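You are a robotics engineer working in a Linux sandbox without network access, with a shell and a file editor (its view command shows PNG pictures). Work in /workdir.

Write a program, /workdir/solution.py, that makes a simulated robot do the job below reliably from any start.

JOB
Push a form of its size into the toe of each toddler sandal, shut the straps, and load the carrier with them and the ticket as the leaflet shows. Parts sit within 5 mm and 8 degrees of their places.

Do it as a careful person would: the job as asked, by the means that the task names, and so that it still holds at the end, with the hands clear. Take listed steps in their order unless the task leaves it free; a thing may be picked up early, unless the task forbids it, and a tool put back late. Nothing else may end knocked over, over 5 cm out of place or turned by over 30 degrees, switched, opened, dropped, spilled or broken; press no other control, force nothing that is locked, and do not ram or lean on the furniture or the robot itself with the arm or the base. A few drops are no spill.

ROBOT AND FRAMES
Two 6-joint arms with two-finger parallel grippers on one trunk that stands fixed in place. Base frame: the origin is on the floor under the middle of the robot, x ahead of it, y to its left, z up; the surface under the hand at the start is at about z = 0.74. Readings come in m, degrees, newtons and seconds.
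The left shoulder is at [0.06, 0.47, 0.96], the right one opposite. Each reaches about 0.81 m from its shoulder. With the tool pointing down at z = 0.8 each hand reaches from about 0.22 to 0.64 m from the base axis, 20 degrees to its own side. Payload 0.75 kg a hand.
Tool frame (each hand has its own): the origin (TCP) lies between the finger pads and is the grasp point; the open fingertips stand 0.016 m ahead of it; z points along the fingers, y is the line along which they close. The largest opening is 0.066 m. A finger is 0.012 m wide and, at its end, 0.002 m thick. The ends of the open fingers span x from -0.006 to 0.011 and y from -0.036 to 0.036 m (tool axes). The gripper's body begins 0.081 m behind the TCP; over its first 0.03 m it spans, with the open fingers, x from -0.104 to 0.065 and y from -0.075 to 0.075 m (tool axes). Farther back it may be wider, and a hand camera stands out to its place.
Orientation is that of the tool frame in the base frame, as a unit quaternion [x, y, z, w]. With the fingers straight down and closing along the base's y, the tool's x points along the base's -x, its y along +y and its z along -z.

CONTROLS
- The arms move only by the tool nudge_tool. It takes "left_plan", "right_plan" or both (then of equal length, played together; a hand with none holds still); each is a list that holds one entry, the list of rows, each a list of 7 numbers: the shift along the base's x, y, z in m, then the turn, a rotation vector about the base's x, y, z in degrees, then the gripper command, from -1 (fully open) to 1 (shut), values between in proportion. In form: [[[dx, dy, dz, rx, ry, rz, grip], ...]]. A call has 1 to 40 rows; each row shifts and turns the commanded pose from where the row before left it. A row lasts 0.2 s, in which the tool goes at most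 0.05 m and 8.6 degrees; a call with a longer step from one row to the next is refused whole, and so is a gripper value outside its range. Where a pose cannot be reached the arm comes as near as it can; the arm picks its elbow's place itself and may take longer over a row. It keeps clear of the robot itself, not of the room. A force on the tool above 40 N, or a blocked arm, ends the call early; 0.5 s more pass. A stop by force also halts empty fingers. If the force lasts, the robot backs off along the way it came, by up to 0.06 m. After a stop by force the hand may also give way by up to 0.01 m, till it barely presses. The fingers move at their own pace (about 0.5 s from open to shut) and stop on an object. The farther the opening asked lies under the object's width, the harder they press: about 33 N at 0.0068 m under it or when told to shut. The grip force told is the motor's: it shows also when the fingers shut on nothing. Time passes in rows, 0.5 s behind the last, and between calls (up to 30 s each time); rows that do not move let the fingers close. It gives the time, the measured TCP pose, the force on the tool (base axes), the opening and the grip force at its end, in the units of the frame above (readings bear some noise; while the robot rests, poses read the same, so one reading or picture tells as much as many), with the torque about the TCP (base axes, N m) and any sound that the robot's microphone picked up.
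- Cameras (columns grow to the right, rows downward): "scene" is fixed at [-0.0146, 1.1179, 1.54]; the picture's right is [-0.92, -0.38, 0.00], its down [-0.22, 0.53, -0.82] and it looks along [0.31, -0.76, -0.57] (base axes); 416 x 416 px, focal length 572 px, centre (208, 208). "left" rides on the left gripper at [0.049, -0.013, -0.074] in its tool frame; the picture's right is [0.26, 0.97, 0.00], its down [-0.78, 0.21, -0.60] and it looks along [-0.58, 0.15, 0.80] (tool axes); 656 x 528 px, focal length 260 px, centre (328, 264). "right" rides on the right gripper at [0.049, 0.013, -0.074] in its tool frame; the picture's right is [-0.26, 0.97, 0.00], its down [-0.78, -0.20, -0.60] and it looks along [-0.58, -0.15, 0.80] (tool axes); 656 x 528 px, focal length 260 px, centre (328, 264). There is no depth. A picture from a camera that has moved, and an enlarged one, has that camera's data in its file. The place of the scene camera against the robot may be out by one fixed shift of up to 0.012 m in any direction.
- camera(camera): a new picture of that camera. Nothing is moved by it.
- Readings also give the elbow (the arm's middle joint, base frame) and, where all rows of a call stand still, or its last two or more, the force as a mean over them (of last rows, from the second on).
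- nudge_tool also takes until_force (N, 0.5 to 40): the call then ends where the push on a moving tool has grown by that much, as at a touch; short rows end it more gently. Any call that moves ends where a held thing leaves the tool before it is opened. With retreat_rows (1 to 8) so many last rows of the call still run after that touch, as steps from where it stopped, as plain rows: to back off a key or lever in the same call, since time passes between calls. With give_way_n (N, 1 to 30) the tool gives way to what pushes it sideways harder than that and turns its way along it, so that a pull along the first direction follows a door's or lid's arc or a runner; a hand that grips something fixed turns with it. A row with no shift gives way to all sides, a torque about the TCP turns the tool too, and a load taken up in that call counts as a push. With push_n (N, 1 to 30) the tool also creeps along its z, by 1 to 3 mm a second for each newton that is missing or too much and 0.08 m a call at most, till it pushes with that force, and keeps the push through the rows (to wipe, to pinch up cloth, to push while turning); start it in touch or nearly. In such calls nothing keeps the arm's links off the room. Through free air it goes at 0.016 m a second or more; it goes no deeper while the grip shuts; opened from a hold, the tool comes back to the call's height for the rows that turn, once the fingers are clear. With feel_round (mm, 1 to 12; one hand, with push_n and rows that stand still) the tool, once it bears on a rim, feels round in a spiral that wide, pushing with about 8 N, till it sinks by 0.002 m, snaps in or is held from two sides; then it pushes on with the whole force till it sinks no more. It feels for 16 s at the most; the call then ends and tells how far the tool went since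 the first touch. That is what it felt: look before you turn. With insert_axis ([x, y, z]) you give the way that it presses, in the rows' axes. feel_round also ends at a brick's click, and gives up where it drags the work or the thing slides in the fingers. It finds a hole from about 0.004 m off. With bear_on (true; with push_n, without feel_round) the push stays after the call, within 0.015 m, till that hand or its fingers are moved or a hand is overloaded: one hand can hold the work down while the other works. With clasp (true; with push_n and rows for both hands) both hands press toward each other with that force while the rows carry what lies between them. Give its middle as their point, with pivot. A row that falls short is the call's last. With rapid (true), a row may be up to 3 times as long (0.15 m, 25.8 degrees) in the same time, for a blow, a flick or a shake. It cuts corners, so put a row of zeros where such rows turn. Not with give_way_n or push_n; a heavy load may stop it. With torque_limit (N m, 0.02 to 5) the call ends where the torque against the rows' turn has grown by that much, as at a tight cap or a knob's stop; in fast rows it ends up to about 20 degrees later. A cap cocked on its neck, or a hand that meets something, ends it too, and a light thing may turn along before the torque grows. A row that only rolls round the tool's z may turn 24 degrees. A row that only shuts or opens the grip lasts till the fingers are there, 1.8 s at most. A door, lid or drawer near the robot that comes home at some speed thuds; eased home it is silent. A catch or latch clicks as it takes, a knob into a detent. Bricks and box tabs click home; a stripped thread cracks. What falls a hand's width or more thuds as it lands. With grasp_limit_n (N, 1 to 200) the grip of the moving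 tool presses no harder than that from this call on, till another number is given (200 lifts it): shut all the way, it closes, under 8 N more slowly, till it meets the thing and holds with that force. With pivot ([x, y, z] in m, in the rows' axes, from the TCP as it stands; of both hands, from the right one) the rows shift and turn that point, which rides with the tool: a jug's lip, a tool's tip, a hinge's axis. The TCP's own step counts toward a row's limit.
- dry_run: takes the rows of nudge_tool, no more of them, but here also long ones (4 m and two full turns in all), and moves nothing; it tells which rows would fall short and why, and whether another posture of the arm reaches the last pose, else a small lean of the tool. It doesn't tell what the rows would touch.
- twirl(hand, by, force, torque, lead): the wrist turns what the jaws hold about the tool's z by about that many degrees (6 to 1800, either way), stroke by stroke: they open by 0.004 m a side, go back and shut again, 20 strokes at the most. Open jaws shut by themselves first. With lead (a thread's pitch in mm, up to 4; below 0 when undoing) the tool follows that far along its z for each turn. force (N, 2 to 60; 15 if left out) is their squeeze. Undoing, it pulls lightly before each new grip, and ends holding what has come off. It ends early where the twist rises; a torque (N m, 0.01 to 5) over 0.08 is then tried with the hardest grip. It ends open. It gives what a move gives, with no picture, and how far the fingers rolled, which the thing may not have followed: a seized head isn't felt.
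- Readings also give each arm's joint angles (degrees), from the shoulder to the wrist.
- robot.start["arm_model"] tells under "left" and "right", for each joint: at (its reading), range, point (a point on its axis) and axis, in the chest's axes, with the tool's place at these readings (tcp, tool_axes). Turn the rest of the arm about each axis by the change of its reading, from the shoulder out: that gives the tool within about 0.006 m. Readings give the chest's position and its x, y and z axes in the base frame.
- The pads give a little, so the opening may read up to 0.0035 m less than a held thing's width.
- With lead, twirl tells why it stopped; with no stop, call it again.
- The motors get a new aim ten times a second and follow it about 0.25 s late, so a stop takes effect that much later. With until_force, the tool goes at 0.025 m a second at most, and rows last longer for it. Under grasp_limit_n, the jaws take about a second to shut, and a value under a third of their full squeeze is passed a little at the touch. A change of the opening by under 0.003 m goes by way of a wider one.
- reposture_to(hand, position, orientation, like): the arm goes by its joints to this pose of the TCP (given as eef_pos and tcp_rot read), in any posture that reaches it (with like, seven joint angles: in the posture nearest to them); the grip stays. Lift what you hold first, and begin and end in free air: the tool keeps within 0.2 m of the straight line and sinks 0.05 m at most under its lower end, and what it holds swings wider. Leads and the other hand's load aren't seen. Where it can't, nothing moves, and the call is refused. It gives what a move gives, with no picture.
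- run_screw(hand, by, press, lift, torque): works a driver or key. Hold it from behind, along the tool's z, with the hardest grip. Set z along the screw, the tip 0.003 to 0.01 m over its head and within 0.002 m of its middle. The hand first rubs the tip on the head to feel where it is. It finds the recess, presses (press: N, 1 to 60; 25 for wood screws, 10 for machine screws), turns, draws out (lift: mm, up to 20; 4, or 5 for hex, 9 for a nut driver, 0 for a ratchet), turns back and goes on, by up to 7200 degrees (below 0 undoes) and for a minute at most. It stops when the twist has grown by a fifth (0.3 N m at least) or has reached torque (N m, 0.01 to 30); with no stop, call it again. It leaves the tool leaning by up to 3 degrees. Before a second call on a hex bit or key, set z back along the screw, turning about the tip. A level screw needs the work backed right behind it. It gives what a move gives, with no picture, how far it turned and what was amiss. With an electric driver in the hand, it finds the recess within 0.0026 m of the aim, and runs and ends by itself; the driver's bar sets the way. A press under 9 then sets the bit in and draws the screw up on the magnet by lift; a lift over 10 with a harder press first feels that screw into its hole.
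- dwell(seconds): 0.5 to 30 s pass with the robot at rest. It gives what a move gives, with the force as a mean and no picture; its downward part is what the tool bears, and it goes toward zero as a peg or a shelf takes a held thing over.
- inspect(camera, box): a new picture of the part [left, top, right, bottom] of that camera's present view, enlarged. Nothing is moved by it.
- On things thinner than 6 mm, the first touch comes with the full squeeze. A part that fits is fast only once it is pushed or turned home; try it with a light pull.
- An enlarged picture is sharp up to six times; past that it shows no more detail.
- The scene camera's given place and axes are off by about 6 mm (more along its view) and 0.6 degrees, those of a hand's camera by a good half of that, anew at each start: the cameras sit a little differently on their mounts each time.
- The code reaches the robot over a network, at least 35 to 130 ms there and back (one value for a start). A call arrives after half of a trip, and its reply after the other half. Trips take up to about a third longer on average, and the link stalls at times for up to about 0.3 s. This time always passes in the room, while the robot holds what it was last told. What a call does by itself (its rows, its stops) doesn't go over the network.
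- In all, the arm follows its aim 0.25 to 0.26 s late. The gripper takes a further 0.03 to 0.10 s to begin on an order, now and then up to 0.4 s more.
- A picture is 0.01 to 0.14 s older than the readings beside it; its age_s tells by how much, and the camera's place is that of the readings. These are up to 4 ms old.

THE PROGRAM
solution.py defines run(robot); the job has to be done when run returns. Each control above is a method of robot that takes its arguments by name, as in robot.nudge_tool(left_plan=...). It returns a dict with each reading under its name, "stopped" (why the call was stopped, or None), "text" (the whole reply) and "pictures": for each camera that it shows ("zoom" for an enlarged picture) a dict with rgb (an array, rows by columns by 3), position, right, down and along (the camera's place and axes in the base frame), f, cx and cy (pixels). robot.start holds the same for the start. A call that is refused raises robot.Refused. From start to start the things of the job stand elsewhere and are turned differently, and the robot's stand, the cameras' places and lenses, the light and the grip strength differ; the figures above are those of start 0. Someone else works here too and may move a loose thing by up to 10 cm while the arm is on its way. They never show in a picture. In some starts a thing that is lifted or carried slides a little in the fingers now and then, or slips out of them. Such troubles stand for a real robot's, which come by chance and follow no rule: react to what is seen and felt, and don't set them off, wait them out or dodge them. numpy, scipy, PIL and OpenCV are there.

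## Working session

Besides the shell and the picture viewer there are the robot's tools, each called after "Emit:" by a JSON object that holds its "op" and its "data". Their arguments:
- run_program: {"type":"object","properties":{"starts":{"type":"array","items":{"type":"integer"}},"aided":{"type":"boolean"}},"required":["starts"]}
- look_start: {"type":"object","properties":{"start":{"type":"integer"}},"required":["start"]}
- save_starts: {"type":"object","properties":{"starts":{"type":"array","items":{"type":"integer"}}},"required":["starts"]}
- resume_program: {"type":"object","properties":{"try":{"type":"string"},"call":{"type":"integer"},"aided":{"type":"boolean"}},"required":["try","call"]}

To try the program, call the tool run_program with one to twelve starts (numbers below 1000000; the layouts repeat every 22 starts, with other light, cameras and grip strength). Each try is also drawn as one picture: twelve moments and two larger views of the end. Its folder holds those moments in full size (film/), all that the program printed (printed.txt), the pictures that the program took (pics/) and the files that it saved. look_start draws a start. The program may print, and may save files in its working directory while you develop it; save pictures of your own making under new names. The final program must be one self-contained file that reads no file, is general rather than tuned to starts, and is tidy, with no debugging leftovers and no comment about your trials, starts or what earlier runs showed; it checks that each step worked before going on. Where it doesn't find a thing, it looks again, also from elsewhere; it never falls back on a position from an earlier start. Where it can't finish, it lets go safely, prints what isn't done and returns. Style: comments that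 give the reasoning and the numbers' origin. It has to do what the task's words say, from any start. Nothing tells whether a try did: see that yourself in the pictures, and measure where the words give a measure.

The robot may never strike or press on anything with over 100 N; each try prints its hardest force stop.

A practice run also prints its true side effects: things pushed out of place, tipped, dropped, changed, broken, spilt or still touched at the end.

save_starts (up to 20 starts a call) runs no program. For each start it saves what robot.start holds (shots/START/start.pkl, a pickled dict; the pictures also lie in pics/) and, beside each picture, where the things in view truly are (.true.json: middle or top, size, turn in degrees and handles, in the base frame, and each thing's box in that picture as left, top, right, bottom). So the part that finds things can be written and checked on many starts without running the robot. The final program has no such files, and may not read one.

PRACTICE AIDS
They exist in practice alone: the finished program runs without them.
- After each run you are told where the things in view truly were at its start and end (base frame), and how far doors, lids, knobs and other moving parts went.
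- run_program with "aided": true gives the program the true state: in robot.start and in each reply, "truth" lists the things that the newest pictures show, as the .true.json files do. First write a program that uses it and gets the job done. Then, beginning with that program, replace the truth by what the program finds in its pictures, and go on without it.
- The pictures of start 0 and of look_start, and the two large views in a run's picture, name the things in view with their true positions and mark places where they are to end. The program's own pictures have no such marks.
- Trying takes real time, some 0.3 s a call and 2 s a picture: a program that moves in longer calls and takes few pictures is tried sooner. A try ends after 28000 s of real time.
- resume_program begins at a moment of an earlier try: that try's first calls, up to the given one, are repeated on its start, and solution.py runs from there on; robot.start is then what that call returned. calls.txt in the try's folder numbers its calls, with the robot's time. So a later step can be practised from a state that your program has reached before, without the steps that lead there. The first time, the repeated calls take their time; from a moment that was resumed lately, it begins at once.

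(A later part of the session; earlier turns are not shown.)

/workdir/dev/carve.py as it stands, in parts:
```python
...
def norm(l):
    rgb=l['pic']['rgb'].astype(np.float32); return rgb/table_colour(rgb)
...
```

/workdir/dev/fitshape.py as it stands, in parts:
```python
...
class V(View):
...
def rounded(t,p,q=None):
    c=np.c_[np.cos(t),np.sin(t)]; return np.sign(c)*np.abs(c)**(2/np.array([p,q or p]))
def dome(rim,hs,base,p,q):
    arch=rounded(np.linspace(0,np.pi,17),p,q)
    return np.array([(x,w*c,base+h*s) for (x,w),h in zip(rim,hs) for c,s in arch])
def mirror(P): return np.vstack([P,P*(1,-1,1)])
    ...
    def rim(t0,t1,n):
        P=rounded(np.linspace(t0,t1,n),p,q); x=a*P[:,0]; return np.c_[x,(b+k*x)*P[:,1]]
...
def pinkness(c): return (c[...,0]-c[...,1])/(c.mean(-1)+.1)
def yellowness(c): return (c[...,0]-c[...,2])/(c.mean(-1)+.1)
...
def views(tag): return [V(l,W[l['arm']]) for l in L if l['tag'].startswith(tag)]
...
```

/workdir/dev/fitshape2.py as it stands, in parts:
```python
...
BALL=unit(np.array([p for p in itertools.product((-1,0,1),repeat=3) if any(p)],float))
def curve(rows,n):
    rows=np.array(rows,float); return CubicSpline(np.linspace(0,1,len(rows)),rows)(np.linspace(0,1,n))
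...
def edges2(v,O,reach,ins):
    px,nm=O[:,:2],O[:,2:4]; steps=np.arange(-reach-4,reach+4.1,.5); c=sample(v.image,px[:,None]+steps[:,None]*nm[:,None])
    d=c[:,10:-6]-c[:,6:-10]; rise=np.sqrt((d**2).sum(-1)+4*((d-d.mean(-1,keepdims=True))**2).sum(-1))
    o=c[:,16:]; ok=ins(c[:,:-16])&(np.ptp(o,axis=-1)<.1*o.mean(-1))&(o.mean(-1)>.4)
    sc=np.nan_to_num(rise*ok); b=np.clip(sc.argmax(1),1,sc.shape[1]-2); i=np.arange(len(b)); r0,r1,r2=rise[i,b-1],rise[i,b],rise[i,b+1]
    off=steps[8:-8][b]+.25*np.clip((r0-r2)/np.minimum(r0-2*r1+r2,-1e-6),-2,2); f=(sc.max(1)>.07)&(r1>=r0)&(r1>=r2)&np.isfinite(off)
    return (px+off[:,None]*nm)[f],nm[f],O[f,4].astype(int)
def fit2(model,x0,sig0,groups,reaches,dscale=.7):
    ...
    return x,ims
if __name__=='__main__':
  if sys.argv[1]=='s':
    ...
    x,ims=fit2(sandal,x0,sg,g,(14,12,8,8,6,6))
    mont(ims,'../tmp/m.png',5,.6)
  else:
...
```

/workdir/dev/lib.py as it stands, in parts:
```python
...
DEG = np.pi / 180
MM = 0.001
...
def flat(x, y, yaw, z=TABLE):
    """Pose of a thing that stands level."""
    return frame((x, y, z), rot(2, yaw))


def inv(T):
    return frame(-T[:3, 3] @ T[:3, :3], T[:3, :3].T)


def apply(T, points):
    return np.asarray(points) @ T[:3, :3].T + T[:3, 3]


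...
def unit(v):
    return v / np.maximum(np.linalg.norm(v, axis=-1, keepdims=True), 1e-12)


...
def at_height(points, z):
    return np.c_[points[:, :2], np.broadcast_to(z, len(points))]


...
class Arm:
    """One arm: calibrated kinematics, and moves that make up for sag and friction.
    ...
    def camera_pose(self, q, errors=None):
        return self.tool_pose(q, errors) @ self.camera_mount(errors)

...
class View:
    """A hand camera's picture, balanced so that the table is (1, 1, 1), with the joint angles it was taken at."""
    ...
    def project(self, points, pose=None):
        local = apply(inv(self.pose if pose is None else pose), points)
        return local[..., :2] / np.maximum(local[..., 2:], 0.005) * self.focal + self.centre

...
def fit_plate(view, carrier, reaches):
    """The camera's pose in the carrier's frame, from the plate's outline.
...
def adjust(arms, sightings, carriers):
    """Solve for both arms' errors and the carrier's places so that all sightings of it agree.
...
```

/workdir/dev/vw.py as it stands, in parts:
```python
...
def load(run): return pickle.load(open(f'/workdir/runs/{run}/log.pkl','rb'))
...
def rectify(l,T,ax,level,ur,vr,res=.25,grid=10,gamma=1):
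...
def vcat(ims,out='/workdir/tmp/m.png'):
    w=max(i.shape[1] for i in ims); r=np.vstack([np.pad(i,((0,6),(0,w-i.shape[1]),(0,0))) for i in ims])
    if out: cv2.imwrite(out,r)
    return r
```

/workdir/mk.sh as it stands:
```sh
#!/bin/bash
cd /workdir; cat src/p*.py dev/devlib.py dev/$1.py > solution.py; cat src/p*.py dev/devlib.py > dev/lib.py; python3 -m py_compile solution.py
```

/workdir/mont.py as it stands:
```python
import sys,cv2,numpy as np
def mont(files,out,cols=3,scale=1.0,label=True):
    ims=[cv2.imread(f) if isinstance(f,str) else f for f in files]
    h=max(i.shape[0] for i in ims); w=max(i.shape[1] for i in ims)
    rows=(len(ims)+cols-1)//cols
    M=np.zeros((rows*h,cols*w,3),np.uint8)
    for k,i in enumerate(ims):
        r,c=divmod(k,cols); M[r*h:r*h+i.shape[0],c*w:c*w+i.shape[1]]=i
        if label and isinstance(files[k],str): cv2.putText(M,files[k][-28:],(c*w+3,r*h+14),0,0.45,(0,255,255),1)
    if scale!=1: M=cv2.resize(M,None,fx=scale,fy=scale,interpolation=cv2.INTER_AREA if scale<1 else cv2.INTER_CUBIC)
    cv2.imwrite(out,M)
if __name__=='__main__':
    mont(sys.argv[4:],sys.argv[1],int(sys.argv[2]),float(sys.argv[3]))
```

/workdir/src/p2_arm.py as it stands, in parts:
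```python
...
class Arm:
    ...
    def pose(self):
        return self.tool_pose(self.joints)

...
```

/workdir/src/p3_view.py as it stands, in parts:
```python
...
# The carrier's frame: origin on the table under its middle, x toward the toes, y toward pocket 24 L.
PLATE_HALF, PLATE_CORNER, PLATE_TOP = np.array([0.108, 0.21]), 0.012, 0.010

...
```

View /workdir/tmp/m1.png

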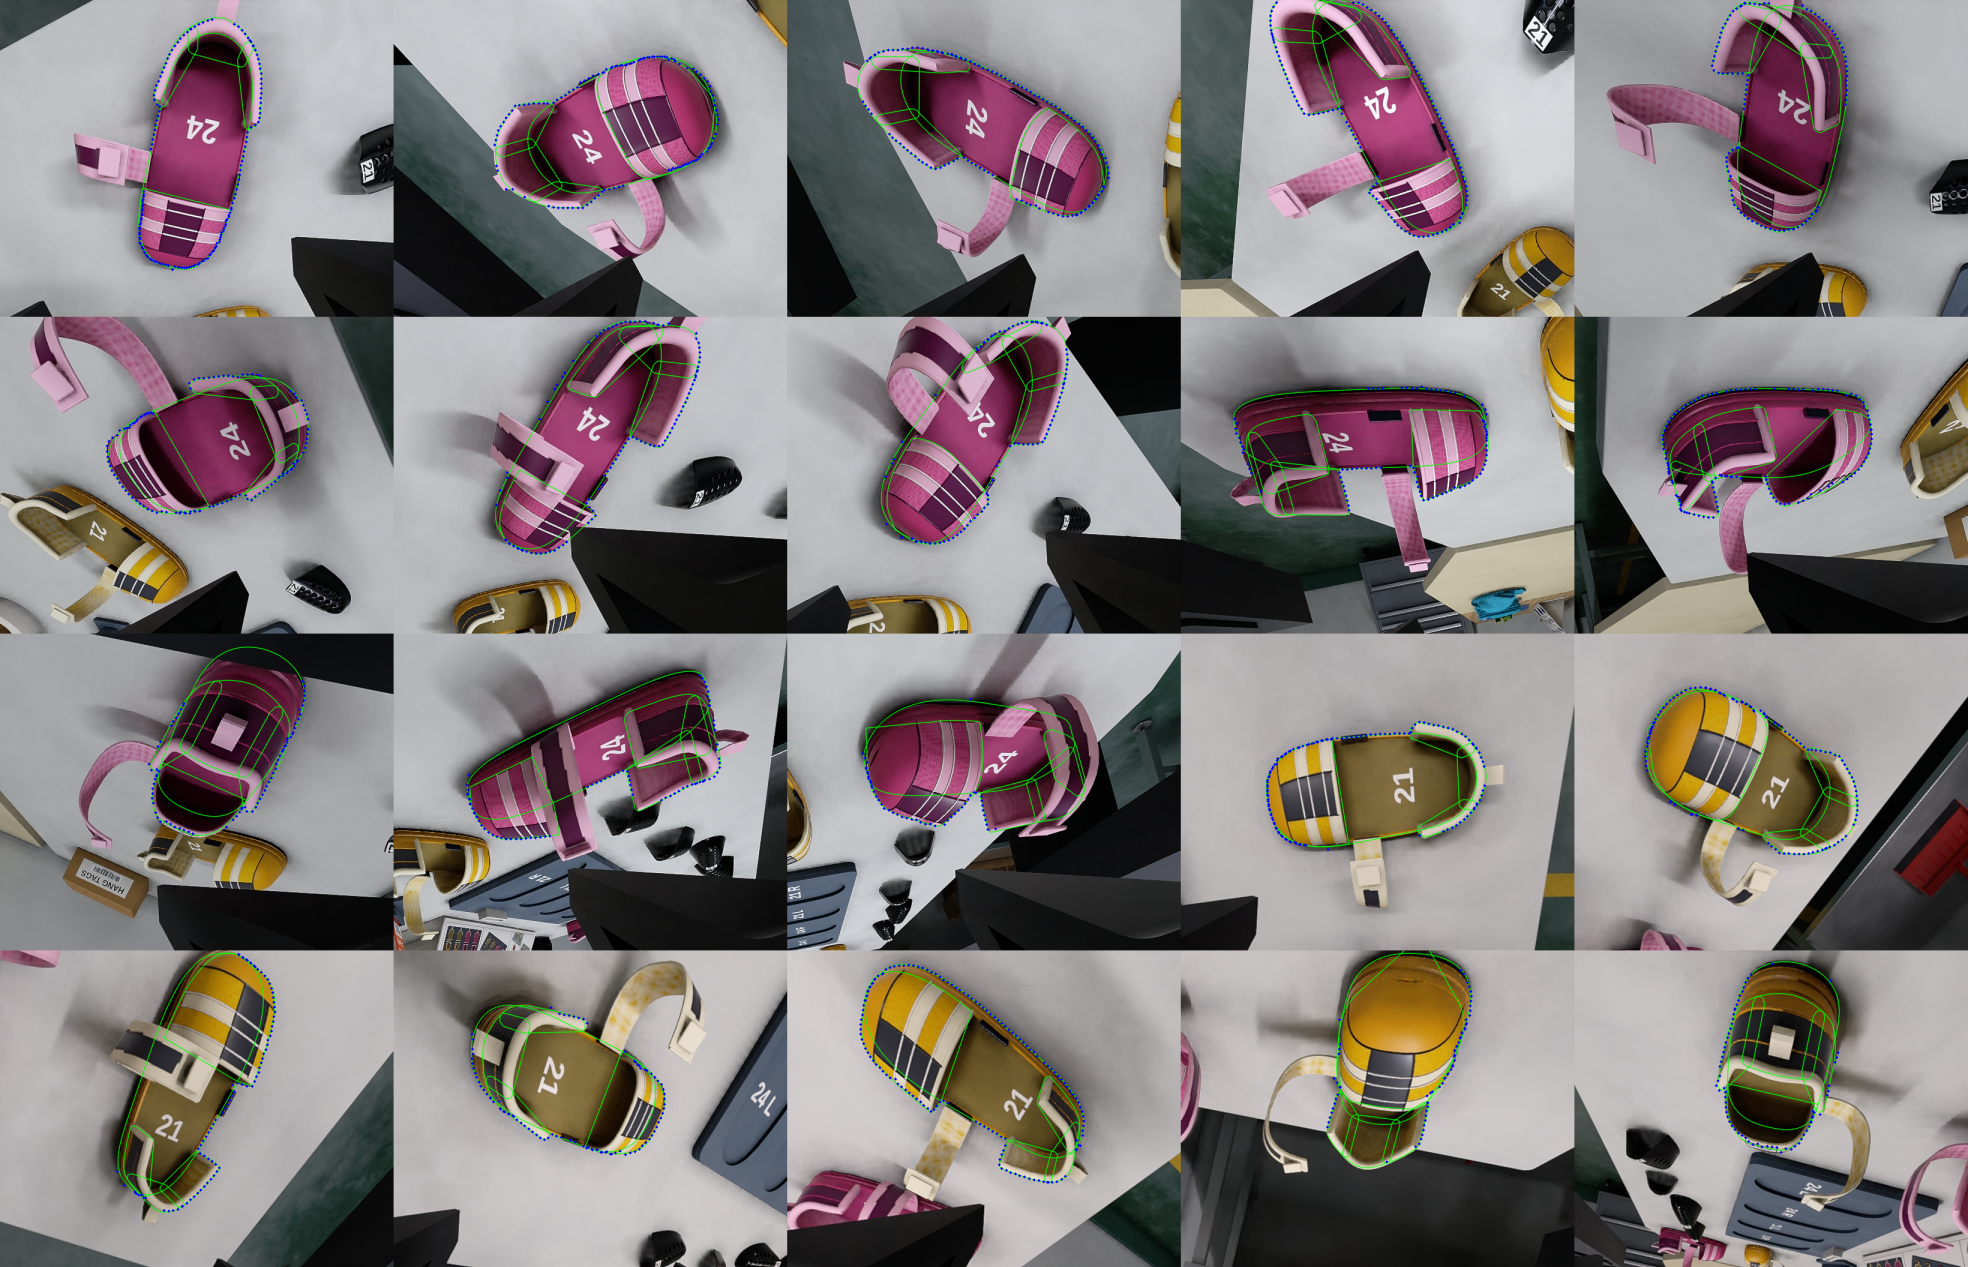

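View /workdir/tmp/m.png

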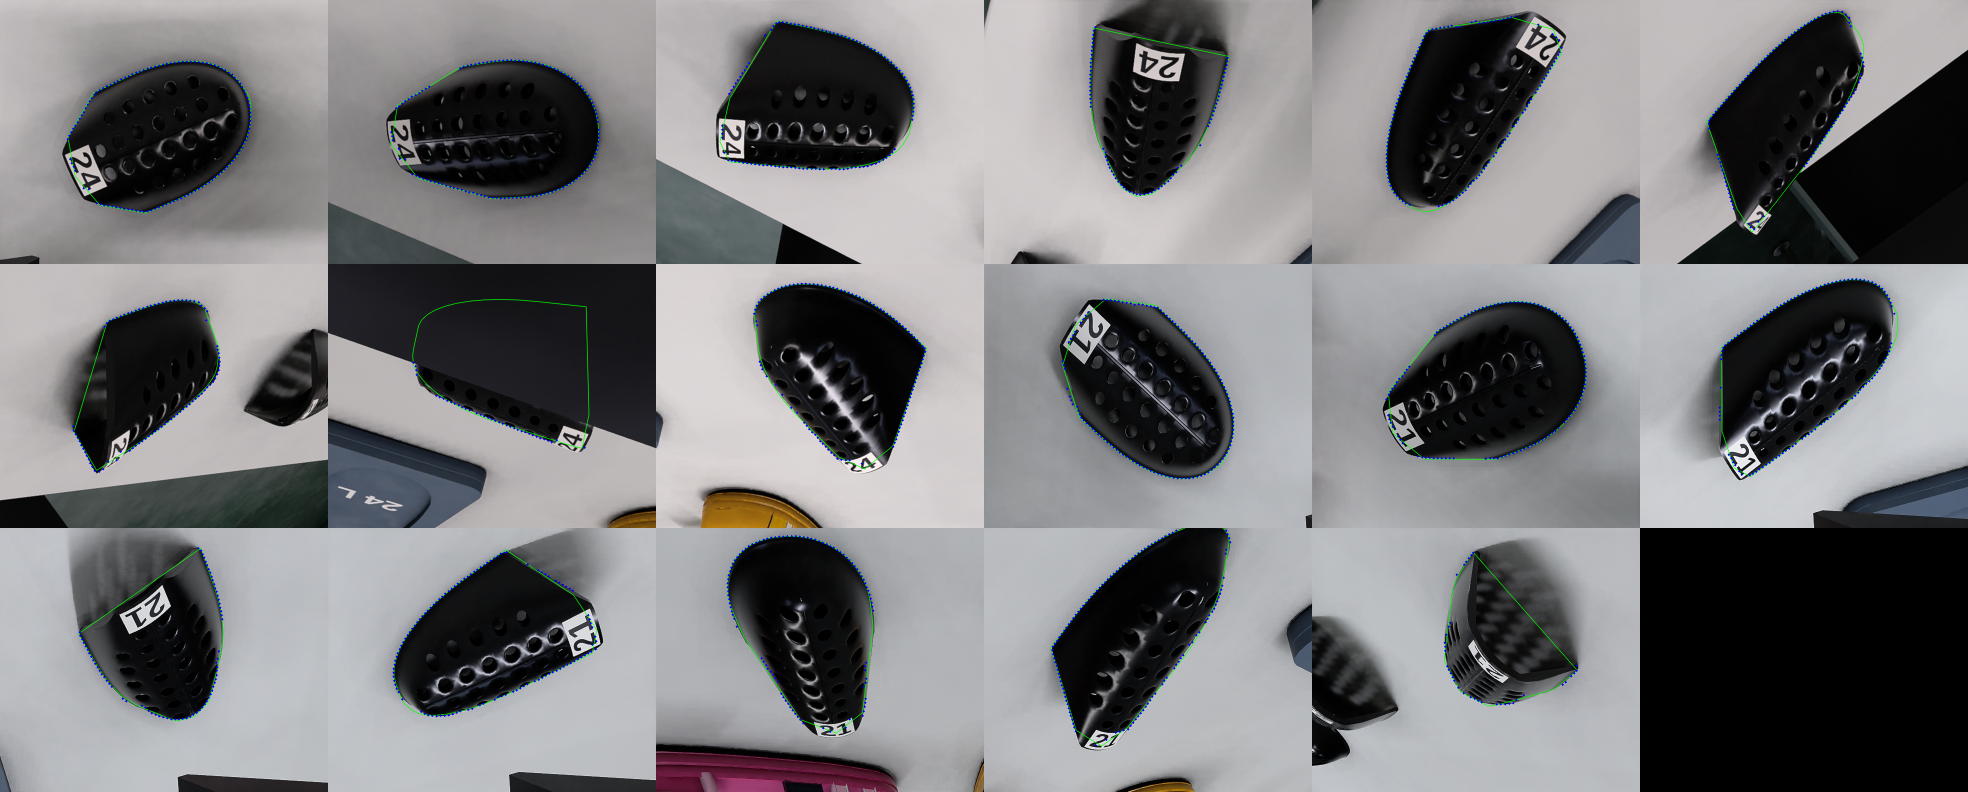

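```bash
cd /workdir/dev && cat > fitshape3.py <<'E'
from fitshape2 import *
def form2(b,p,q,xc,h0,st,r,u1,u2,u3,xb,xr,dz,hand=1):
    a=37.5
    P=rounded(np.linspace(0,np.pi/2,12),p,q); rim=np.r_[np.c_[xc+(a-xc)*P[:,0],b*P[:,1]],[[xb,b]]]
    half=np.array([(1,0),(u1,.4),(u2,.75),(u3,.94)]); arch=curve(np.r_[half,[(0,1)],half[::-1]*(-1,1)],17)
    hs=(h0-st*(rim[:,0]-xr))*(rim[:,1]/b+1e-9)**r; hs[-1]=h0
    D=np.array([(x,w*c,h*s) for (x,w),h in zip(rim,hs) for c,s in arch]); D[-17:,0]=xb+(xr-xb)*arch[:,1]
    return [(D+(0,0,dz))*MM]
import fitshape2
def edges3(v,O,reach,ins):
    # drop points near the label
    e,n,k=edges2(v,O,reach,ins); return e,n,k
if __name__=='__main__':
    def dk(c):
        d=c.mean(-1)<.4
        return d
    g=[(views('large'),(310.3,182.4,-69.2),1,dk,1),(views('small'),(357.6,-204.2,111),.893,dk,1)]
    x0=np.array([26,2.1,2.2,-5,35,.18,.5,.82,.58,.33,-21,-37.5,0]); sg=np.array([2,.5,.5,5,2,.1,.2,.1,.1,.1,3,.3,3])
    x,ims=fit2(form2,x0,sg,g,(20,12,8,6,5,5))
    mont(ims,'../tmp/m.png',6,.5)
E
export OMP_NUM_THREADS=1; python3 fitshape3.py; python3 - <<'E'
import sys; sys.path.insert(0,'/workdir/dev')
from vw import *
D=load('011_start8'); L=D['log']; C=D['car'][0]
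l=[l for l in L if l['tag']=='large 201.0 27'][0]
im=l['pic']['rgb'][...,::-1]
l2=[l for l in L if l['tag']=='small 291.0 27'][0]
for l in L:
    if l['tag'].startswith(('holder','pocket')): print(l['tag'],apply(inv(C),l['pose'][:3,3]))
a=rectify(l,C,(1,2),-108,(120,230),(-10,25),.1,5)
l3=[l for l in L if l['tag']=='pocket 270 35'][0]
b=rectify(l3,C,(0,2),-210,(-60,50),(-10,25),.1,5)
vcat([a,b],'/workdir/tmp/m1.png')
E
```

```text
20 1813 [0.3  0.9  2.31]
12 1823 [0.2  0.63 1.83]
8 1755 [0.18 0.54 1.29]
6 1707 [0.17 0.47 0.94]
5 1672 [0.17 0.44 0.8 ]
5 1676 [0.17 0.43 0.81]
[25.577, 2.118, 2.261, -5.39, 35.031, 0.184, 0.426, 0.586, 0.565, 0.246, -19.571, -37.516, -3.232]
[[ 310.1929  182.2104  -69.5388  100.    ]
 [ 357.6718 -204.2892  111.1155   89.8844]]
[[ 0.8  0.4 -0.5 -0.1 -0.1 -1.1 -0.5 -0.1 -1.4  0.1 -0.   0.1  0.5  0.4 -0.3  0.2 -0.1]
 [ 0.  -0.2  0.8  0.7  1.3  2.   1.   0.   0.   0.1  0.1  0.1 -0.3  0.4 -0.3 -0.4  0.4]]
holder 180 30 [-0.1709 -0.1046  0.1686]
holder 180 80 [ 0.0561 -0.1117  0.2197]
holder 270 35 [ 0.0847 -0.359   0.1936]
holder 230 55 [ 0.0085 -0.2067  0.2023]
pocket 180 80 [-0.0429 -0.1537  0.2486]
pocket 270 35 [-0.007  -0.4011  0.177 ]
```

View /workdir/tmp/m1.png

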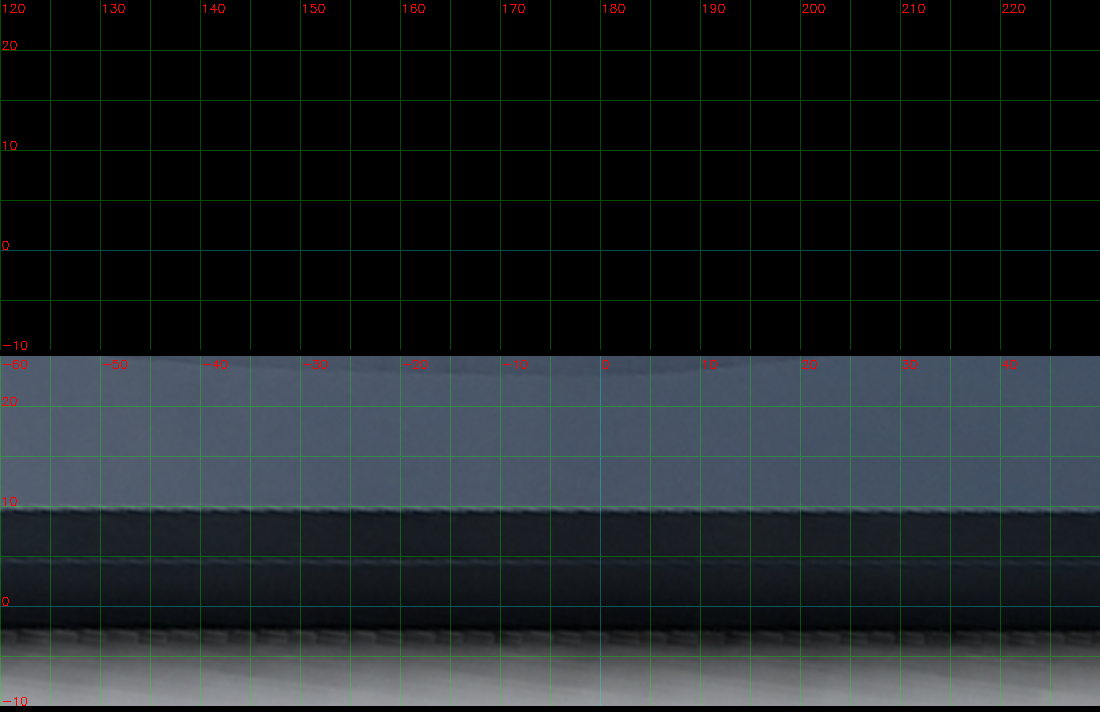

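```bash
cd /workdir/dev && cat > recal.py <<'E'
from vw import *
import lib
class FakeRobot: pass
def arms_for(start):
    r=FakeRobot(); r.start=pickle.load(open(f'/workdir/shots/{start}/start.pkl','rb')); return {n:Arm(r,n) for n in ('left','right')}
def recal(D,start,verbose=True):
    A=arms_for(start); car=[D['car'][0].copy()]; sight=[]
    for l in D['log']: A[l['arm']].errors=l['errors'].copy(); A[l['arm']].mount=l['mount']
    for l in D['log']:
        if l['tag']=='cal':
            v=View(A[l['arm']],l['pic']); f=fit_plate(v,car[0],(8,4,3,2))
            if f: sight.append((v.arm,v.joints,0,*f))
    m=adjust(list(A.values()),sight,car)
    if verbose: print(m.round(1),'rms',np.sqrt((m**2).mean()).round(2),car[0][:3,3],[(a.errors/np.r_[[DEG]*6,[MM]*3,[DEG]*3,[MM]*3,[DEG]*2]).round(1) for a in A.values()])
    for l in D['log']: l['pose']=A[l['arm']].camera_pose(l['joints'])
    D['car']=car; return A
if __name__=='__main__':
    for top in (10,12,13,14):
        lib.PLATE_TOP=top*MM; D=load('011_start8'); print(top); recal(D,8)
        if top==12: os.makedirs('/workdir/runs/x11',exist_ok=True); pickle.dump(D,open('/workdir/runs/x11/log.pkl','wb'))
E
sed -i '1a import os' recal.py; export OMP_NUM_THREADS=1; python3 recal.py; sed -i "s/011_start8/x11/" fitshape.py; python3 fitshape3.py
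```

```text
10
[0.5 0.2 0.4 0.6 0.5 0.4 0.2 0.3 0.5 0.2 0.4 0.2] rms 0.41 [0.5277 0.0257 0.74  ] [array([ 1.5,  0.1,  0.2, -4.8,  0.2, -0.7,  4.5,  1.2, -1.1,  0. , -0.1,  0. , -0.1, -3.2, -1.8,  0.4, -0.1]), array([ 1.3,  0. ,  0.8, -4. , -0.5,  0.7, -3.1,  0.8,  1.9, -0.2, -0. ,  0. ,  0.1,  3.2, -1.4, -0.1, -0.3])]
12
[0.5 0.3 0.4 0.6 0.5 0.5 0.3 0.3 0.5 0.2 0.3 0.4] rms 0.41 [0.5278 0.0256 0.74  ] [array([ 1.5,  0. ,  0.2, -4.8,  0.2, -0.6,  4.6,  1.3, -0.5,  0. , -0.1,  0. , -0.2, -3.2,  0.5,  0.4, -0.1]), array([ 1.3, -0.1,  0.8, -4. , -0.5,  0.7, -3. ,  0.8,  2.3, -0.2, -0. ,  0. ,  0.2,  3.2,  0.6, -0.2, -0.3])]
13
[0.7 0.4 0.4 0.6 0.5 0.5 0.5 0.3 0.5 0.2 0.3 0.5] rms 0.46 [0.5279 0.0256 0.74  ] [array([ 1.5,  0. ,  0.2, -4.8,  0.2, -0.6,  4.7,  1.3, -0.2,  0. , -0.1,  0. , -0.2, -3.1,  1.7,  0.4, -0.2]), array([ 1.3, -0.1,  0.8, -4. , -0.5,  0.7, -3. ,  0.7,  2.5, -0.2, -0.1,  0. ,  0.2,  3.1,  1.5, -0.2, -0.3])]
14
[0.9 0.4 0.4 0.6 0.5 0.7 0.7 0.3 0.5 0.3 0.3 0.6] rms 0.55 [0.5279 0.0255 0.74  ] [array([ 1.5,  0. ,  0.2, -4.8,  0.2, -0.6,  4.7,  1.3,  0. ,  0. , -0.1,  0. , -0.2, -3.1,  2.8,  0.5, -0.2]), array([ 1.2, -0.1,  0.8, -4. , -0.5,  0.7, -2.9,  0.7,  2.7, -0.2, -0.1,  0. ,  0.2,  3.1,  2.5, -0.2, -0.3])]
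20 1924 [0.27 0.81 2.3 ]
12 1844 [0.2  0.65 1.89]
8 1759 [0.2  0.51 1.23]
6 1702 [0.18 0.46 0.88]
5 1670 [0.17 0.43 0.78]
5 1679 [0.17 0.45 0.8 ]
[25.526, 2.162, 2.229, -5.614, 35.173, 0.186, 0.422, 0.614, 0.558, 0.246, -19.54, -37.366, -0.839]
[[ 310.2175  182.3726  -69.3831  100.    ]
 [ 357.7624 -204.4869  111.0138   90.0285]]
[[ 1.   0.7 -0.3  0.1 -0.1 -0.9 -0.3 -0.1 -1.5  0.1 -0.   0.   0.2  0.  -0.4 -0.1 -0.4]
 [ 0.  -0.2  1.1  0.7  1.   2.   0.8 -0.2  0.   0.1 -0.1  0.1 -0.1  0.5 -0.4 -0.6  0.2]]
```

```bash
cd /workdir && sed -i 's/0.012, 0.010/0.012, 0.012/' src/p3_view.py && ./mk.sh e4 && cd dev && cat > fitshape4.py <<'E'
from fitshape2 import *
def form2(b,p,xc,h0,st,r,u1,u2,u3,xb,xr,dz,hand=1):
    a=37.5
    P=rounded(np.linspace(0,np.pi/2,12),p); rim=np.r_[np.c_[xc+(a-xc)*P[:,0],b*P[:,1]],[[xb,b]]]
    half=np.array([(1,0),(u1,.65),(u2,.85),(u3,.96)]); arch=np.r_[half,[(0,1)],half[::-1]*(-1,1)]
    hs=(h0-st*(rim[:,0]-xr))*(rim[:,1]/b+1e-9)**r; hs[-1]=h0
    D=np.array([(x,w*c,h*s) for (x,w),h in zip(rim,hs) for c,s in arch]); D[-9:,0]=xb+(xr-xb)*arch[:,1]
    return [(D+(0,0,dz))*MM]
def sandal2(*v,hand=1):
    v=np.array(v); a,b,pt,qt,ph,qh,k,zs,zb,bend,rad,pa,qa,inset,xt,ht,st,r,lean=v[:19]; C=v[19:30]; dz=v[30]
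    t=np.linspace(0,np.pi,41); P=np.r_[rounded(t[:20],pt,qt),rounded(t[20:],ph,qh)]; x=a*P[:,0]; S=np.c_[x,(b+k*x)*P[:,1]]
    sole=mirror(np.vstack([at_height(S,zb),at_height(S,zs)]))
    half=np.r_[C[:9],C[9],0,C[10]].reshape(4,3); col=curve(np.r_[half,half[-2::-1]*(1,-1,1)],19)
    foot=np.c_[col[:,0],col[:,1]*lean,np.full(19,zs+3)]
    heel=[(np.r_[col[i:i+7],foot[i:i+7]][:,None]+rad*BALL).reshape(-1,3) for i in (0,6,12)]
    ang=np.arccos(abs(xt/(a-inset))**(pt/2)); P=rounded(np.linspace(0,ang,17),pt,qt); x=(a-inset)*P[:,0]; T=np.c_[x,(b-inset+k*x)*P[:,1]]
    toe=dome(T,(ht-zs-st*(x-xt))*(P[:,1]/P[-1,1]+1e-9)**r,zs,pa,qa)
    out=[sole,toe,*heel]
    return [(Q+np.c_[0*Q[:,0],hand*bend*(Q[:,0]/80)**2,0*Q[:,0]+dz])*MM for Q in out]
if __name__=='__main__':
  if sys.argv[1]=='f':
    dk=lambda c:c.mean(-1)<.4
    g=[(views('large'),(310.3,182.4,-69.2),1,dk,1),(views('small'),(357.6,-204.2,111),.9,dk,1)]
    x0=np.array([25.6,2.2,-5,35,.18,.45,.64,.46,.23,-20,-37.5,0]); sg=np.array([2,.5,5,2,.1,.2,.05,.05,.05,3,.3,3])
    x,ims=fit2(form2,x0,sg,g,(12,8,6,5))
    mont(ims,'../tmp/m.png',6,.5)
  else:
    g=[(views('pinkL'),(364.6,-359.5,-12.3),1,lambda c:pinkness(c)>.07,1)] if sys.argv[1]=='p' else [(views('yellowR'),(406.7,390.9,-83.9),.9,lambda c:yellowness(c)>.07,-1)]
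    x0=np.array([81.5,36.2,3.2,2.3,3.2,2.2,.034,14,1,0,3.5,2.8,2.8,.6,23,52,.3,.5,.95, -36,32,47,-55,28.5,46,-71,18,51,-78,55,0])
    sg=np.array([3,3,.3,.3,.3,.3,.03,2,.5,2,.5,.3,.3,1,3,3,.1,.1,.05]+[3]*11+[.001])
    x,ims=fit2(sandal2,x0,sg,g,(14,12,8,8,6,6))
    mont(ims,'../tmp/m.png',4,.75)
E
export OMP_NUM_THREADS=1; python3 fitshape4.py f; python3 fitshape4.py y; python3 fitshape4.py p
```

```text
12 1814 [0.21 0.66 1.48]
8 1779 [0.21 0.54 1.28]
6 1729 [0.19 0.49 0.89]
5 1717 [0.18 0.48 0.84]
[25.535, 2.21, -6.16, 34.05, 0.178, 0.417, 0.611, 0.489, 0.269, -19.576, -37.499, -0.77]
[[ 310.1889  182.4485  -69.4564  100.    ]
 [ 357.7045 -204.4188  111.0002   90.0117]]
[[ 1.1  0.8 -0.1  0.1 -0.1 -0.7 -0.2 -0.3 -1.6  0.1 -0.  -0.1  0.2  0.1 -0.4 -0.2 -0.4]
 [-0.  -0.2  1.1  0.8  1.   1.7  0.7 -0.3 -0.1  0.  -0.   0.1 -0.1  0.4 -0.3 -0.6  0.2]]
14 818 [0.56 1.62 3.86]
12 832 [0.62 1.69 3.5 ]
8 825 [0.58 1.53 2.79]
8 816 [0.58 1.48 2.93]
6 784 [0.49 1.2  2.32]
6 781 [0.48 1.31 2.34]
[81.634, 36.49, 3.466, 2.433, 3.813, 2.255, 0.058, 13.134, 3.399, -1.749, 2.865, 7.728, 0.687, 0.248, 24.353, 47.313, 0.056, 0.842, 0.988, -34.378, 32.985, 47.073, -58.631, 26.92, 45.119, -70.814, 17.41, 47.45, -75.05, 54.082, 0.0]
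[[407.0646 390.7612 -82.7764  90.    ]]
[[-0.2 -0.2  0.4  0.4  0.9 -1.  -0.2]
 [-0.1  0.   1.6  1.7 -0.3 -1.6 -0.9]]
14 1467 [0.6  1.5  3.12]
12 1450 [0.56 1.35 2.9 ]
8 1426 [0.54 1.3  2.54]
8 1440 [0.54 1.29 2.59]
6 1421 [0.5  1.22 2.23]
6 1404 [0.52 1.18 2.24]
[81.641, 35.996, 2.212, 3.184, 5.01, 2.066, 0.07, 14.113, 1.022, -1.322, 3.275, 4.401, 1.556, 0.253, 24.973, 49.82, 0.044, 0.962, 1.001, -35.097, 32.865, 46.367, -58.238, 26.926, 45.172, -70.316, 16.96, 48.306, -76.98, 51.789, -0.0]
[[ 364.663  -359.4049  -12.5549  100.    ]]
[[-0.2  0.1 -0.1 -0.2 -0.1 -0.2  0.2  0.4 -0.7 -0.8  0.3 -0.1  1.2]
 [ 0.1 -0.   0.3 -0.2 -0.3  0.2 -0.5 -0.9 -0.5 -0.2 -1.3  0.2 -0. ]]
```

View /workdir/tmp/m.png

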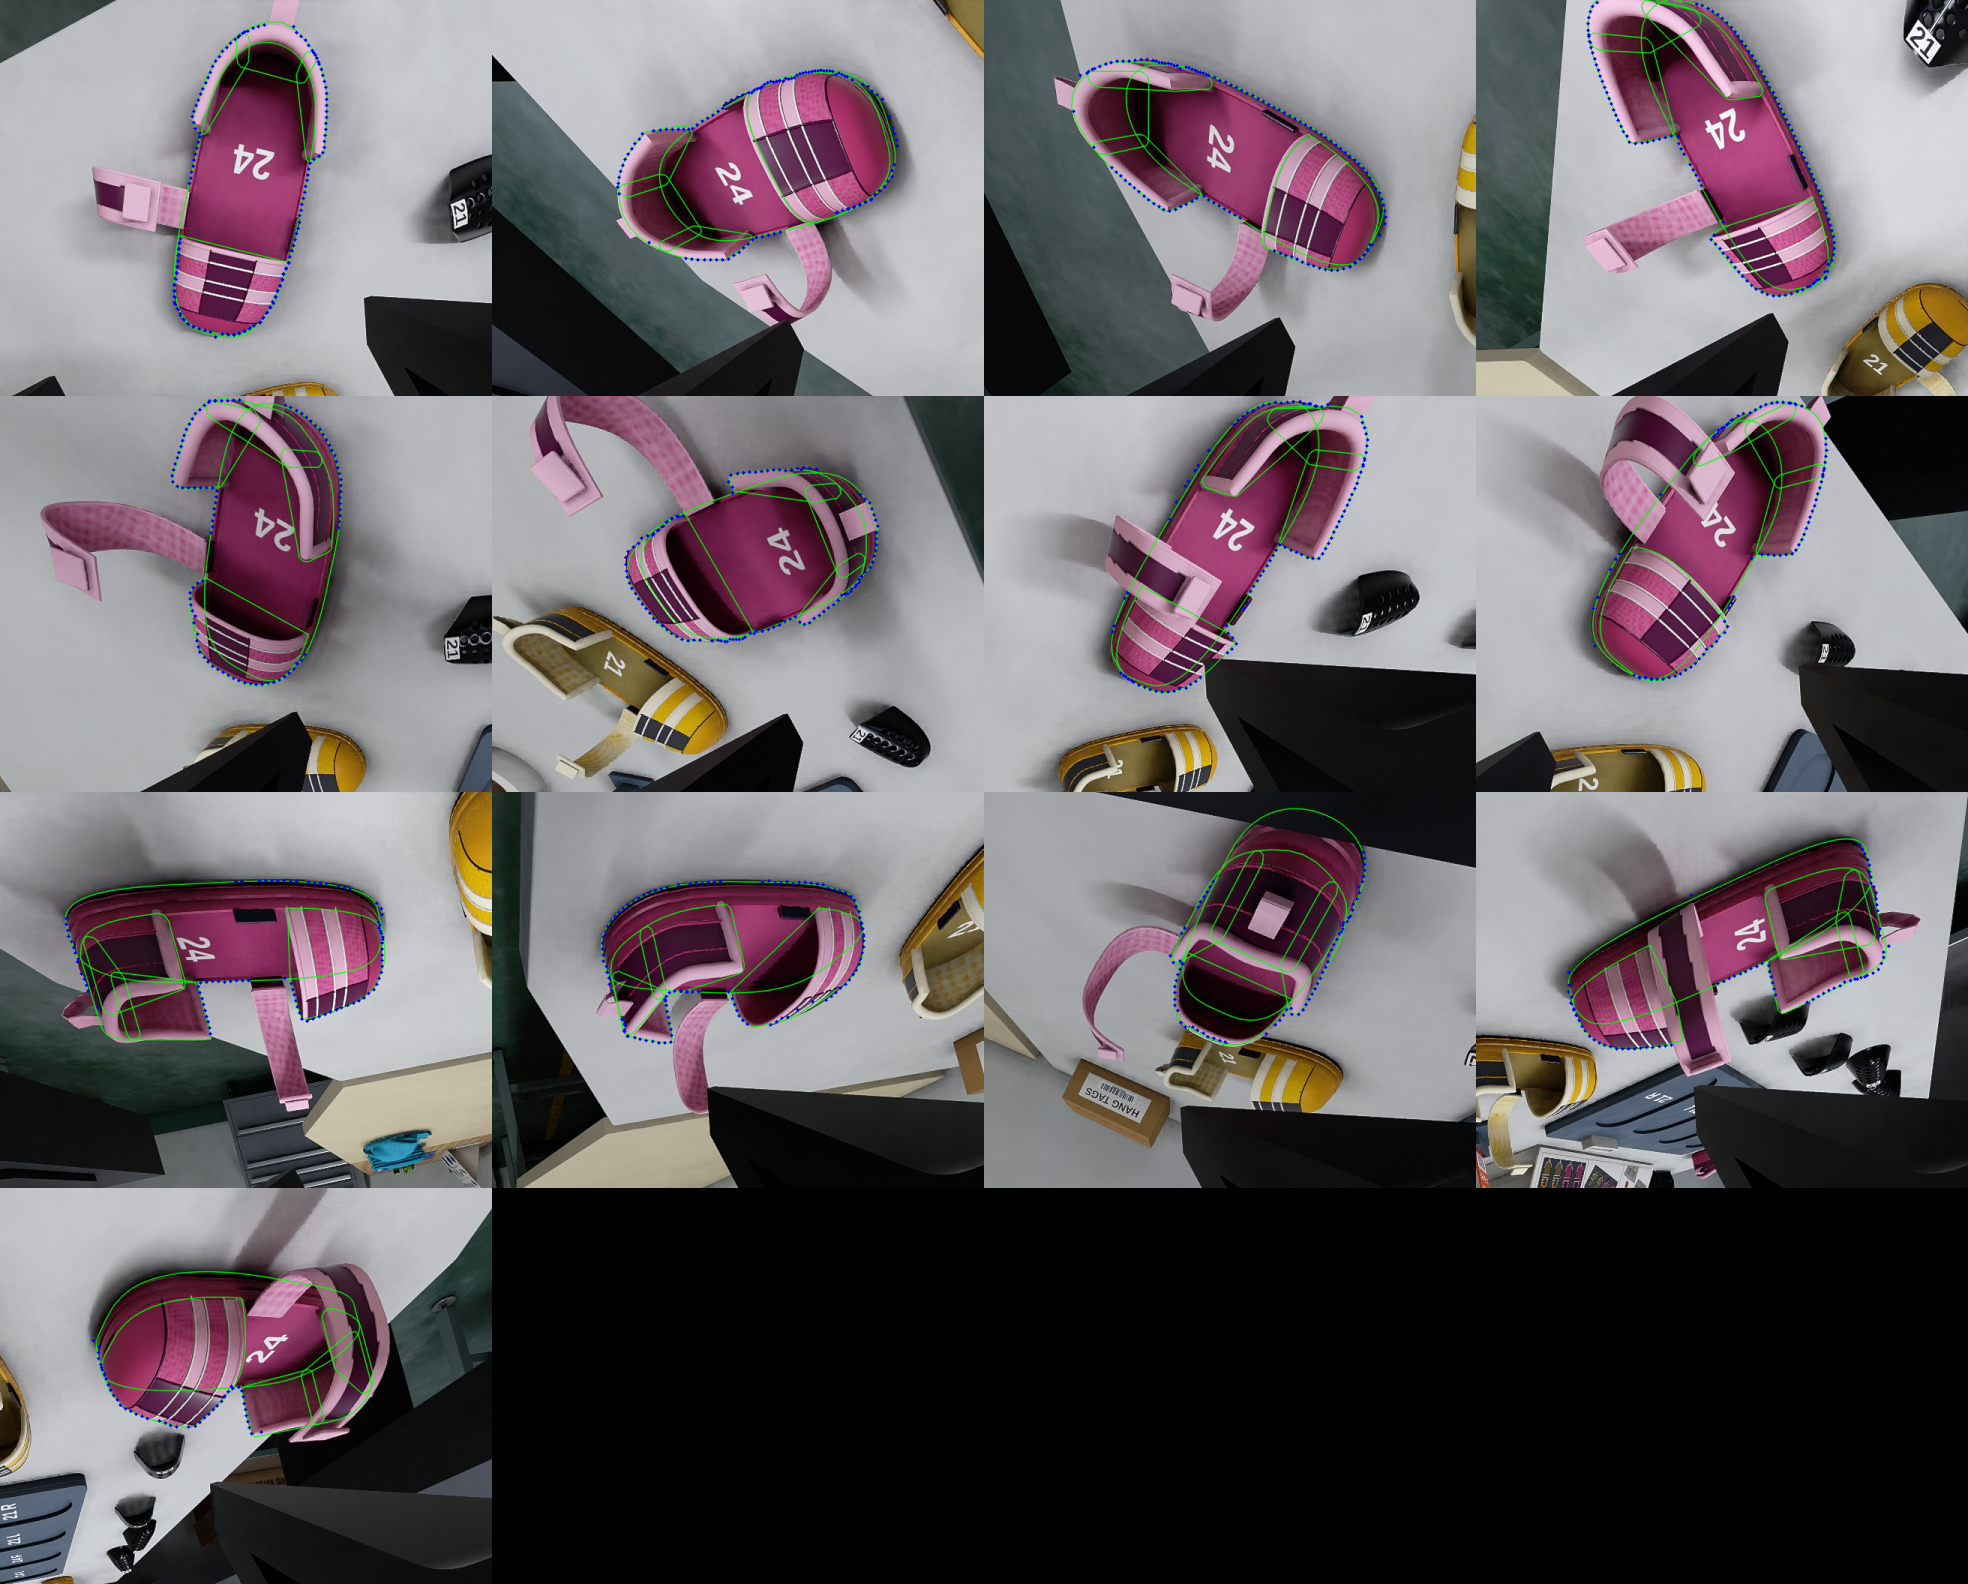

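```bash
cd /workdir/dev && cat > fitshape5.py <<'E'
from fitshape4 import *
def outline3(view,parts,T,step):
    base=np.cumsum([0]+[len(P) for P in parts]); px=view.project(apply(T,np.vstack(parts))).astype(np.float32)
    H=[b+cv2.convexHull(px[b:e],returnPoints=False)[:,0] for b,e in zip(base,base[1:])]; out=[]
    for h in H:
        nx=np.roll(h,-1); d=px[nx]-px[h]; ln=np.linalg.norm(d,axis=1); cs=np.r_[0,np.cumsum(ln)]; at=np.arange(0,cs[-1],step); k=np.searchsorted(cs,at,'right')-1; fr=(at-cs[k])/ln[k]
        p=px[h[k]]+fr[:,None]*d[k]; n=unit(d[k])[:,::-1]*(1,-1)
        for a in range(len(at)):
            if all(cv2.pointPolygonTest(px[o],tuple(p[a]+4*n[a]),False)<0 for o in H): out.append((*p[a],*n[a],h[k[a]],nx[k[a]],fr[a]))
    return np.array(out)
def fit3(model,x0,sig0,groups,reaches,dscale=.7,skip=None):
    n=len(x0); nv=sum(len(g[0]) for g in groups); m=n+4*len(groups)
    x=np.r_[x0,np.ravel([[*g[1],g[2]*100] for g in groups]),np.zeros(2*nv)]; xs=x.copy()
    sig=np.r_[sig0,np.tile([9,9,9,3],len(groups)),np.full(2*nv,dscale/4)]; sig[n+3]=1e-4
    def things(x):
        return [([P*p[3]/100 for P in model(*x[:n],hand=g[4])],flat(p[0]*MM,p[1]*MM,p[2]*DEG)) for g,p in zip(groups,x[n:m].reshape(-1,4))]
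    allv=[v for g in groups for v in g[0]]
    for v in allv: v.c0=v.centre.copy()
    def setv(x):
        for v,d in zip(allv,x[m:].reshape(-1,2)): v.centre=v.c0+d*v.focal/260
    def ed(v,M,T,reach,ins):
        O=outline3(v,M,T,8)
        if skip: O=O[~skip(np.vstack(M)[O[:,4].astype(int)])]
        e,nn,k=edges2(v,np.c_[O[:,:4],np.arange(len(O))],reach,ins); return e,nn,O[k,4].astype(int),O[k,5].astype(int),O[k,6:]
    for reach in reaches:
        setv(x); E=[[ed(v,M,T,reach,g[3]) for v in g[0]] for g,(M,T) in zip(groups,things(x))]
        def res(x):
            r=[]; setv(x)
            for g,(M,T),Eg in zip(groups,things(x),E):
                P=apply(T,np.vstack(M))
                for v,(e,nn,i,j,fr) in zip(g[0],Eg):
                    s=np.linalg.norm(v.pose[:3,3]-T[:3,3])/v.focal*1e3
                    r.append(s*(nn*(v.project(P[i]*(1-fr)+P[j]*fr)-e)).sum(1))
            return np.r_[np.concatenate(r),(x-xs)/sig*.5]
        f=least_squares(res,x,loss='soft_l1',f_scale=.4,x_scale=sig,max_nfev=12); x=f.x
        print(reach,len(f.fun),np.percentile(np.abs(f.fun),[50,80,95]).round(2))
    print(x[:n].round(3).tolist()); print(x[n:m].reshape(-1,4)); print(x[m:].reshape(-1,2).T.round(1)); setv(x)
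    ims=[]
    for g,(M,T),Eg in zip(groups,things(x),E):
        for v,(e,*_) in zip(g[0],Eg):
            im=v.l['pic']['rgb'][...,::-1].copy()
            for P in M: cv2.polylines(im,[(cv2.convexHull(v.project(apply(T,P)).astype(np.float32))*16-8).astype(np.int32)],True,(0,255,0),1,cv2.LINE_AA,4)
            for p in e: cv2.circle(im,tuple(p.astype(int)),2,(255,0,0),-1)
            ims.append(im)
    return x,ims
if __name__=='__main__':
  if sys.argv[1]=='f':
    dk=lambda c:c.mean(-1)<.4
    g=[(views('large'),(310.3,182.4,-69.2),1,dk,1),(views('small'),(357.6,-204.2,111),.9,dk,1)]
    x0=np.array([25.6,2.2,-5,35,.18,.45,.64,.46,.23,-20,-37.5,0]); sg=np.array([2,.5,5,2,.1,.2,.05,.05,.05,3,.3,3])
    x,ims=fit3(form2,x0,sg,g,(12,8,6,5,5))
    mont(ims,'../tmp/m.png',6,.5)
  else:
    g=[(views('pinkL'),(364.6,-359.5,-12.3),1,lambda c:pinkness(c)>.07,1),(views('yellowR'),(406.7,390.9,-83.9),.9,lambda c:yellowness(c)>.07,-1)]
    if sys.argv[1]=='p': g=g[:1]
    if sys.argv[1]=='y': g=g[1:]
    x0=np.array([81.5,36.2,3.2,2.3,3.2,2.2,.034,14,1,0,3.5,2.8,2.8,.6,23,52,.3,.5,.95, -36,32,47,-55,28.5,46,-71,18,51,-78,55,0])
    sg=np.array([3,3,.3,.3,.3,.3,.03,2,.5,2,.5,.3,.3,1,3,3,.1,.1,.05]+[3]*11+[.001])
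    x,ims=fit3(sandal2,x0,sg,g,(14,12,8,8,6,6,5))
    mont(ims,'../tmp/m.png',5,.6)
E
export OMP_NUM_THREADS=1; python3 fitshape5.py f; python3 fitshape5.py y; python3 fitshape5.py p;python3 fitshape5.py b
```

```text
12 1840 [0.23 0.65 1.64]
8 1790 [0.22 0.55 1.27]
6 1737 [0.17 0.42 1.02]
5 1697 [0.15 0.37 0.84]
5 1661 [0.14 0.34 0.81]
[25.506, 2.199, -6.021, 34.188, 0.151, 0.62, 0.606, 0.478, 0.314, -20.421, -37.623, -0.672]
[[ 310.2591  182.1707  -69.4759  100.    ]
 [ 357.6105 -204.3373  110.9556   90.023 ]]
[[ 0.8  0.5 -0.3  0.  -0.  -0.7 -0.1  0.  -1.5 -0.  -0.1 -0.1  0.2 -0.  -0.3 -0.1 -0.2]
 [ 0.  -0.2  0.8  0.9  0.7  1.6  0.6 -1.5 -0.2  0.   0.1  0.1  0.   0.3 -0.4 -0.8 -0.3]]
14 829 [0.58 1.54 3.69]
12 840 [0.62 1.59 3.56]
8 834 [0.59 1.57 3.1 ]
8 827 [0.59 1.47 2.82]
6 799 [0.56 1.33 2.27]
6 789 [0.52 1.34 2.31]
5 754 [0.47 1.19 2.04]
[81.397, 36.985, 3.201, 2.413, 3.506, 2.282, 0.062, 13.218, 3.147, -0.825, 3.705, 3.559, 2.081, 0.577, 25.328, 48.049, -0.002, 0.846, 0.979, -35.248, 32.491, 46.796, -58.694, 26.039, 44.888, -70.455, 17.045, 47.039, -74.512, 53.837, 0.0]
[[407.4452 390.5022 -82.5542  90.    ]]
[[-0.  -0.2  0.2  0.   1.  -0.8 -0.2]
 [-0.   0.2  1.5  1.3 -0.1 -0.1 -1.3]]
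14 1492 [0.59 1.58 3.16]
12 1487 [0.54 1.43 2.79]
8 1461 [0.53 1.3  2.61]
8 1454 [0.52 1.29 2.69]
6 1449 [0.52 1.31 2.35]
6 1439 [0.53 1.23 2.26]
5 1421 [0.47 1.14 2.04]
[81.746, 35.948, 2.658, 2.903, 4.344, 2.259, 0.059, 14.042, 0.995, -1.377, 3.305, 3.198, 2.334, 0.694, 24.78, 50.169, 0.071, 0.874, 0.994, -35.481, 33.042, 46.522, -57.272, 27.57, 44.86, -69.531, 18.412, 47.71, -76.853, 52.209, -0.0]
[[ 364.9173 -359.4406  -12.5472  100.    ]]
[[-0.2  0.1 -0.  -0.2 -0.  -0.1  0.2  0.5 -0.8 -0.6  0.4 -0.4  0.9]
 [ 0.1  0.   0.4 -0.  -0.1  0.3 -0.2 -0.9 -0.4 -0.1 -1.2  0.2 -0. ]]
14 2290 [0.62 1.6  3.54]
12 2274 [0.6  1.53 3.41]
8 2224 [0.55 1.38 2.81]
8 2202 [0.53 1.35 2.77]
6 2157 [0.49 1.24 2.21]
6 2152 [0.51 1.28 2.27]
5 2113 [0.48 1.19 2.01]
[81.662, 35.9, 2.816, 2.841, 4.418, 2.162, 0.058, 14.373, 1.387, -1.603, 3.396, 3.567, 2.032, 0.559, 24.864, 50.135, 0.077, 0.846, 0.992, -35.226, 32.87, 46.828, -57.395, 27.262, 45.015, -69.437, 18.282, 47.62, -76.299, 52.409, 0.0]
[[ 364.6019 -359.2493  -12.5915  100.    ]
 [ 406.4464  390.9619  -83.278    89.3856]]
[[-0.3  0.4  0.3 -0.1  0.1 -0.   0.   0.2 -0.6 -0.7  0.6 -0.6  0.9 -0.3 -0.2  0.6  0.9  0.3 -1.2  0. ]
 [ 0.2  0.1  0.5 -0.1 -0.1  0.2 -0.3 -0.7 -0.7 -0.3 -1.7  0.1 -0.2 -0.   0.2  0.9  1.3  0.1  0.6  0.1]]
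```

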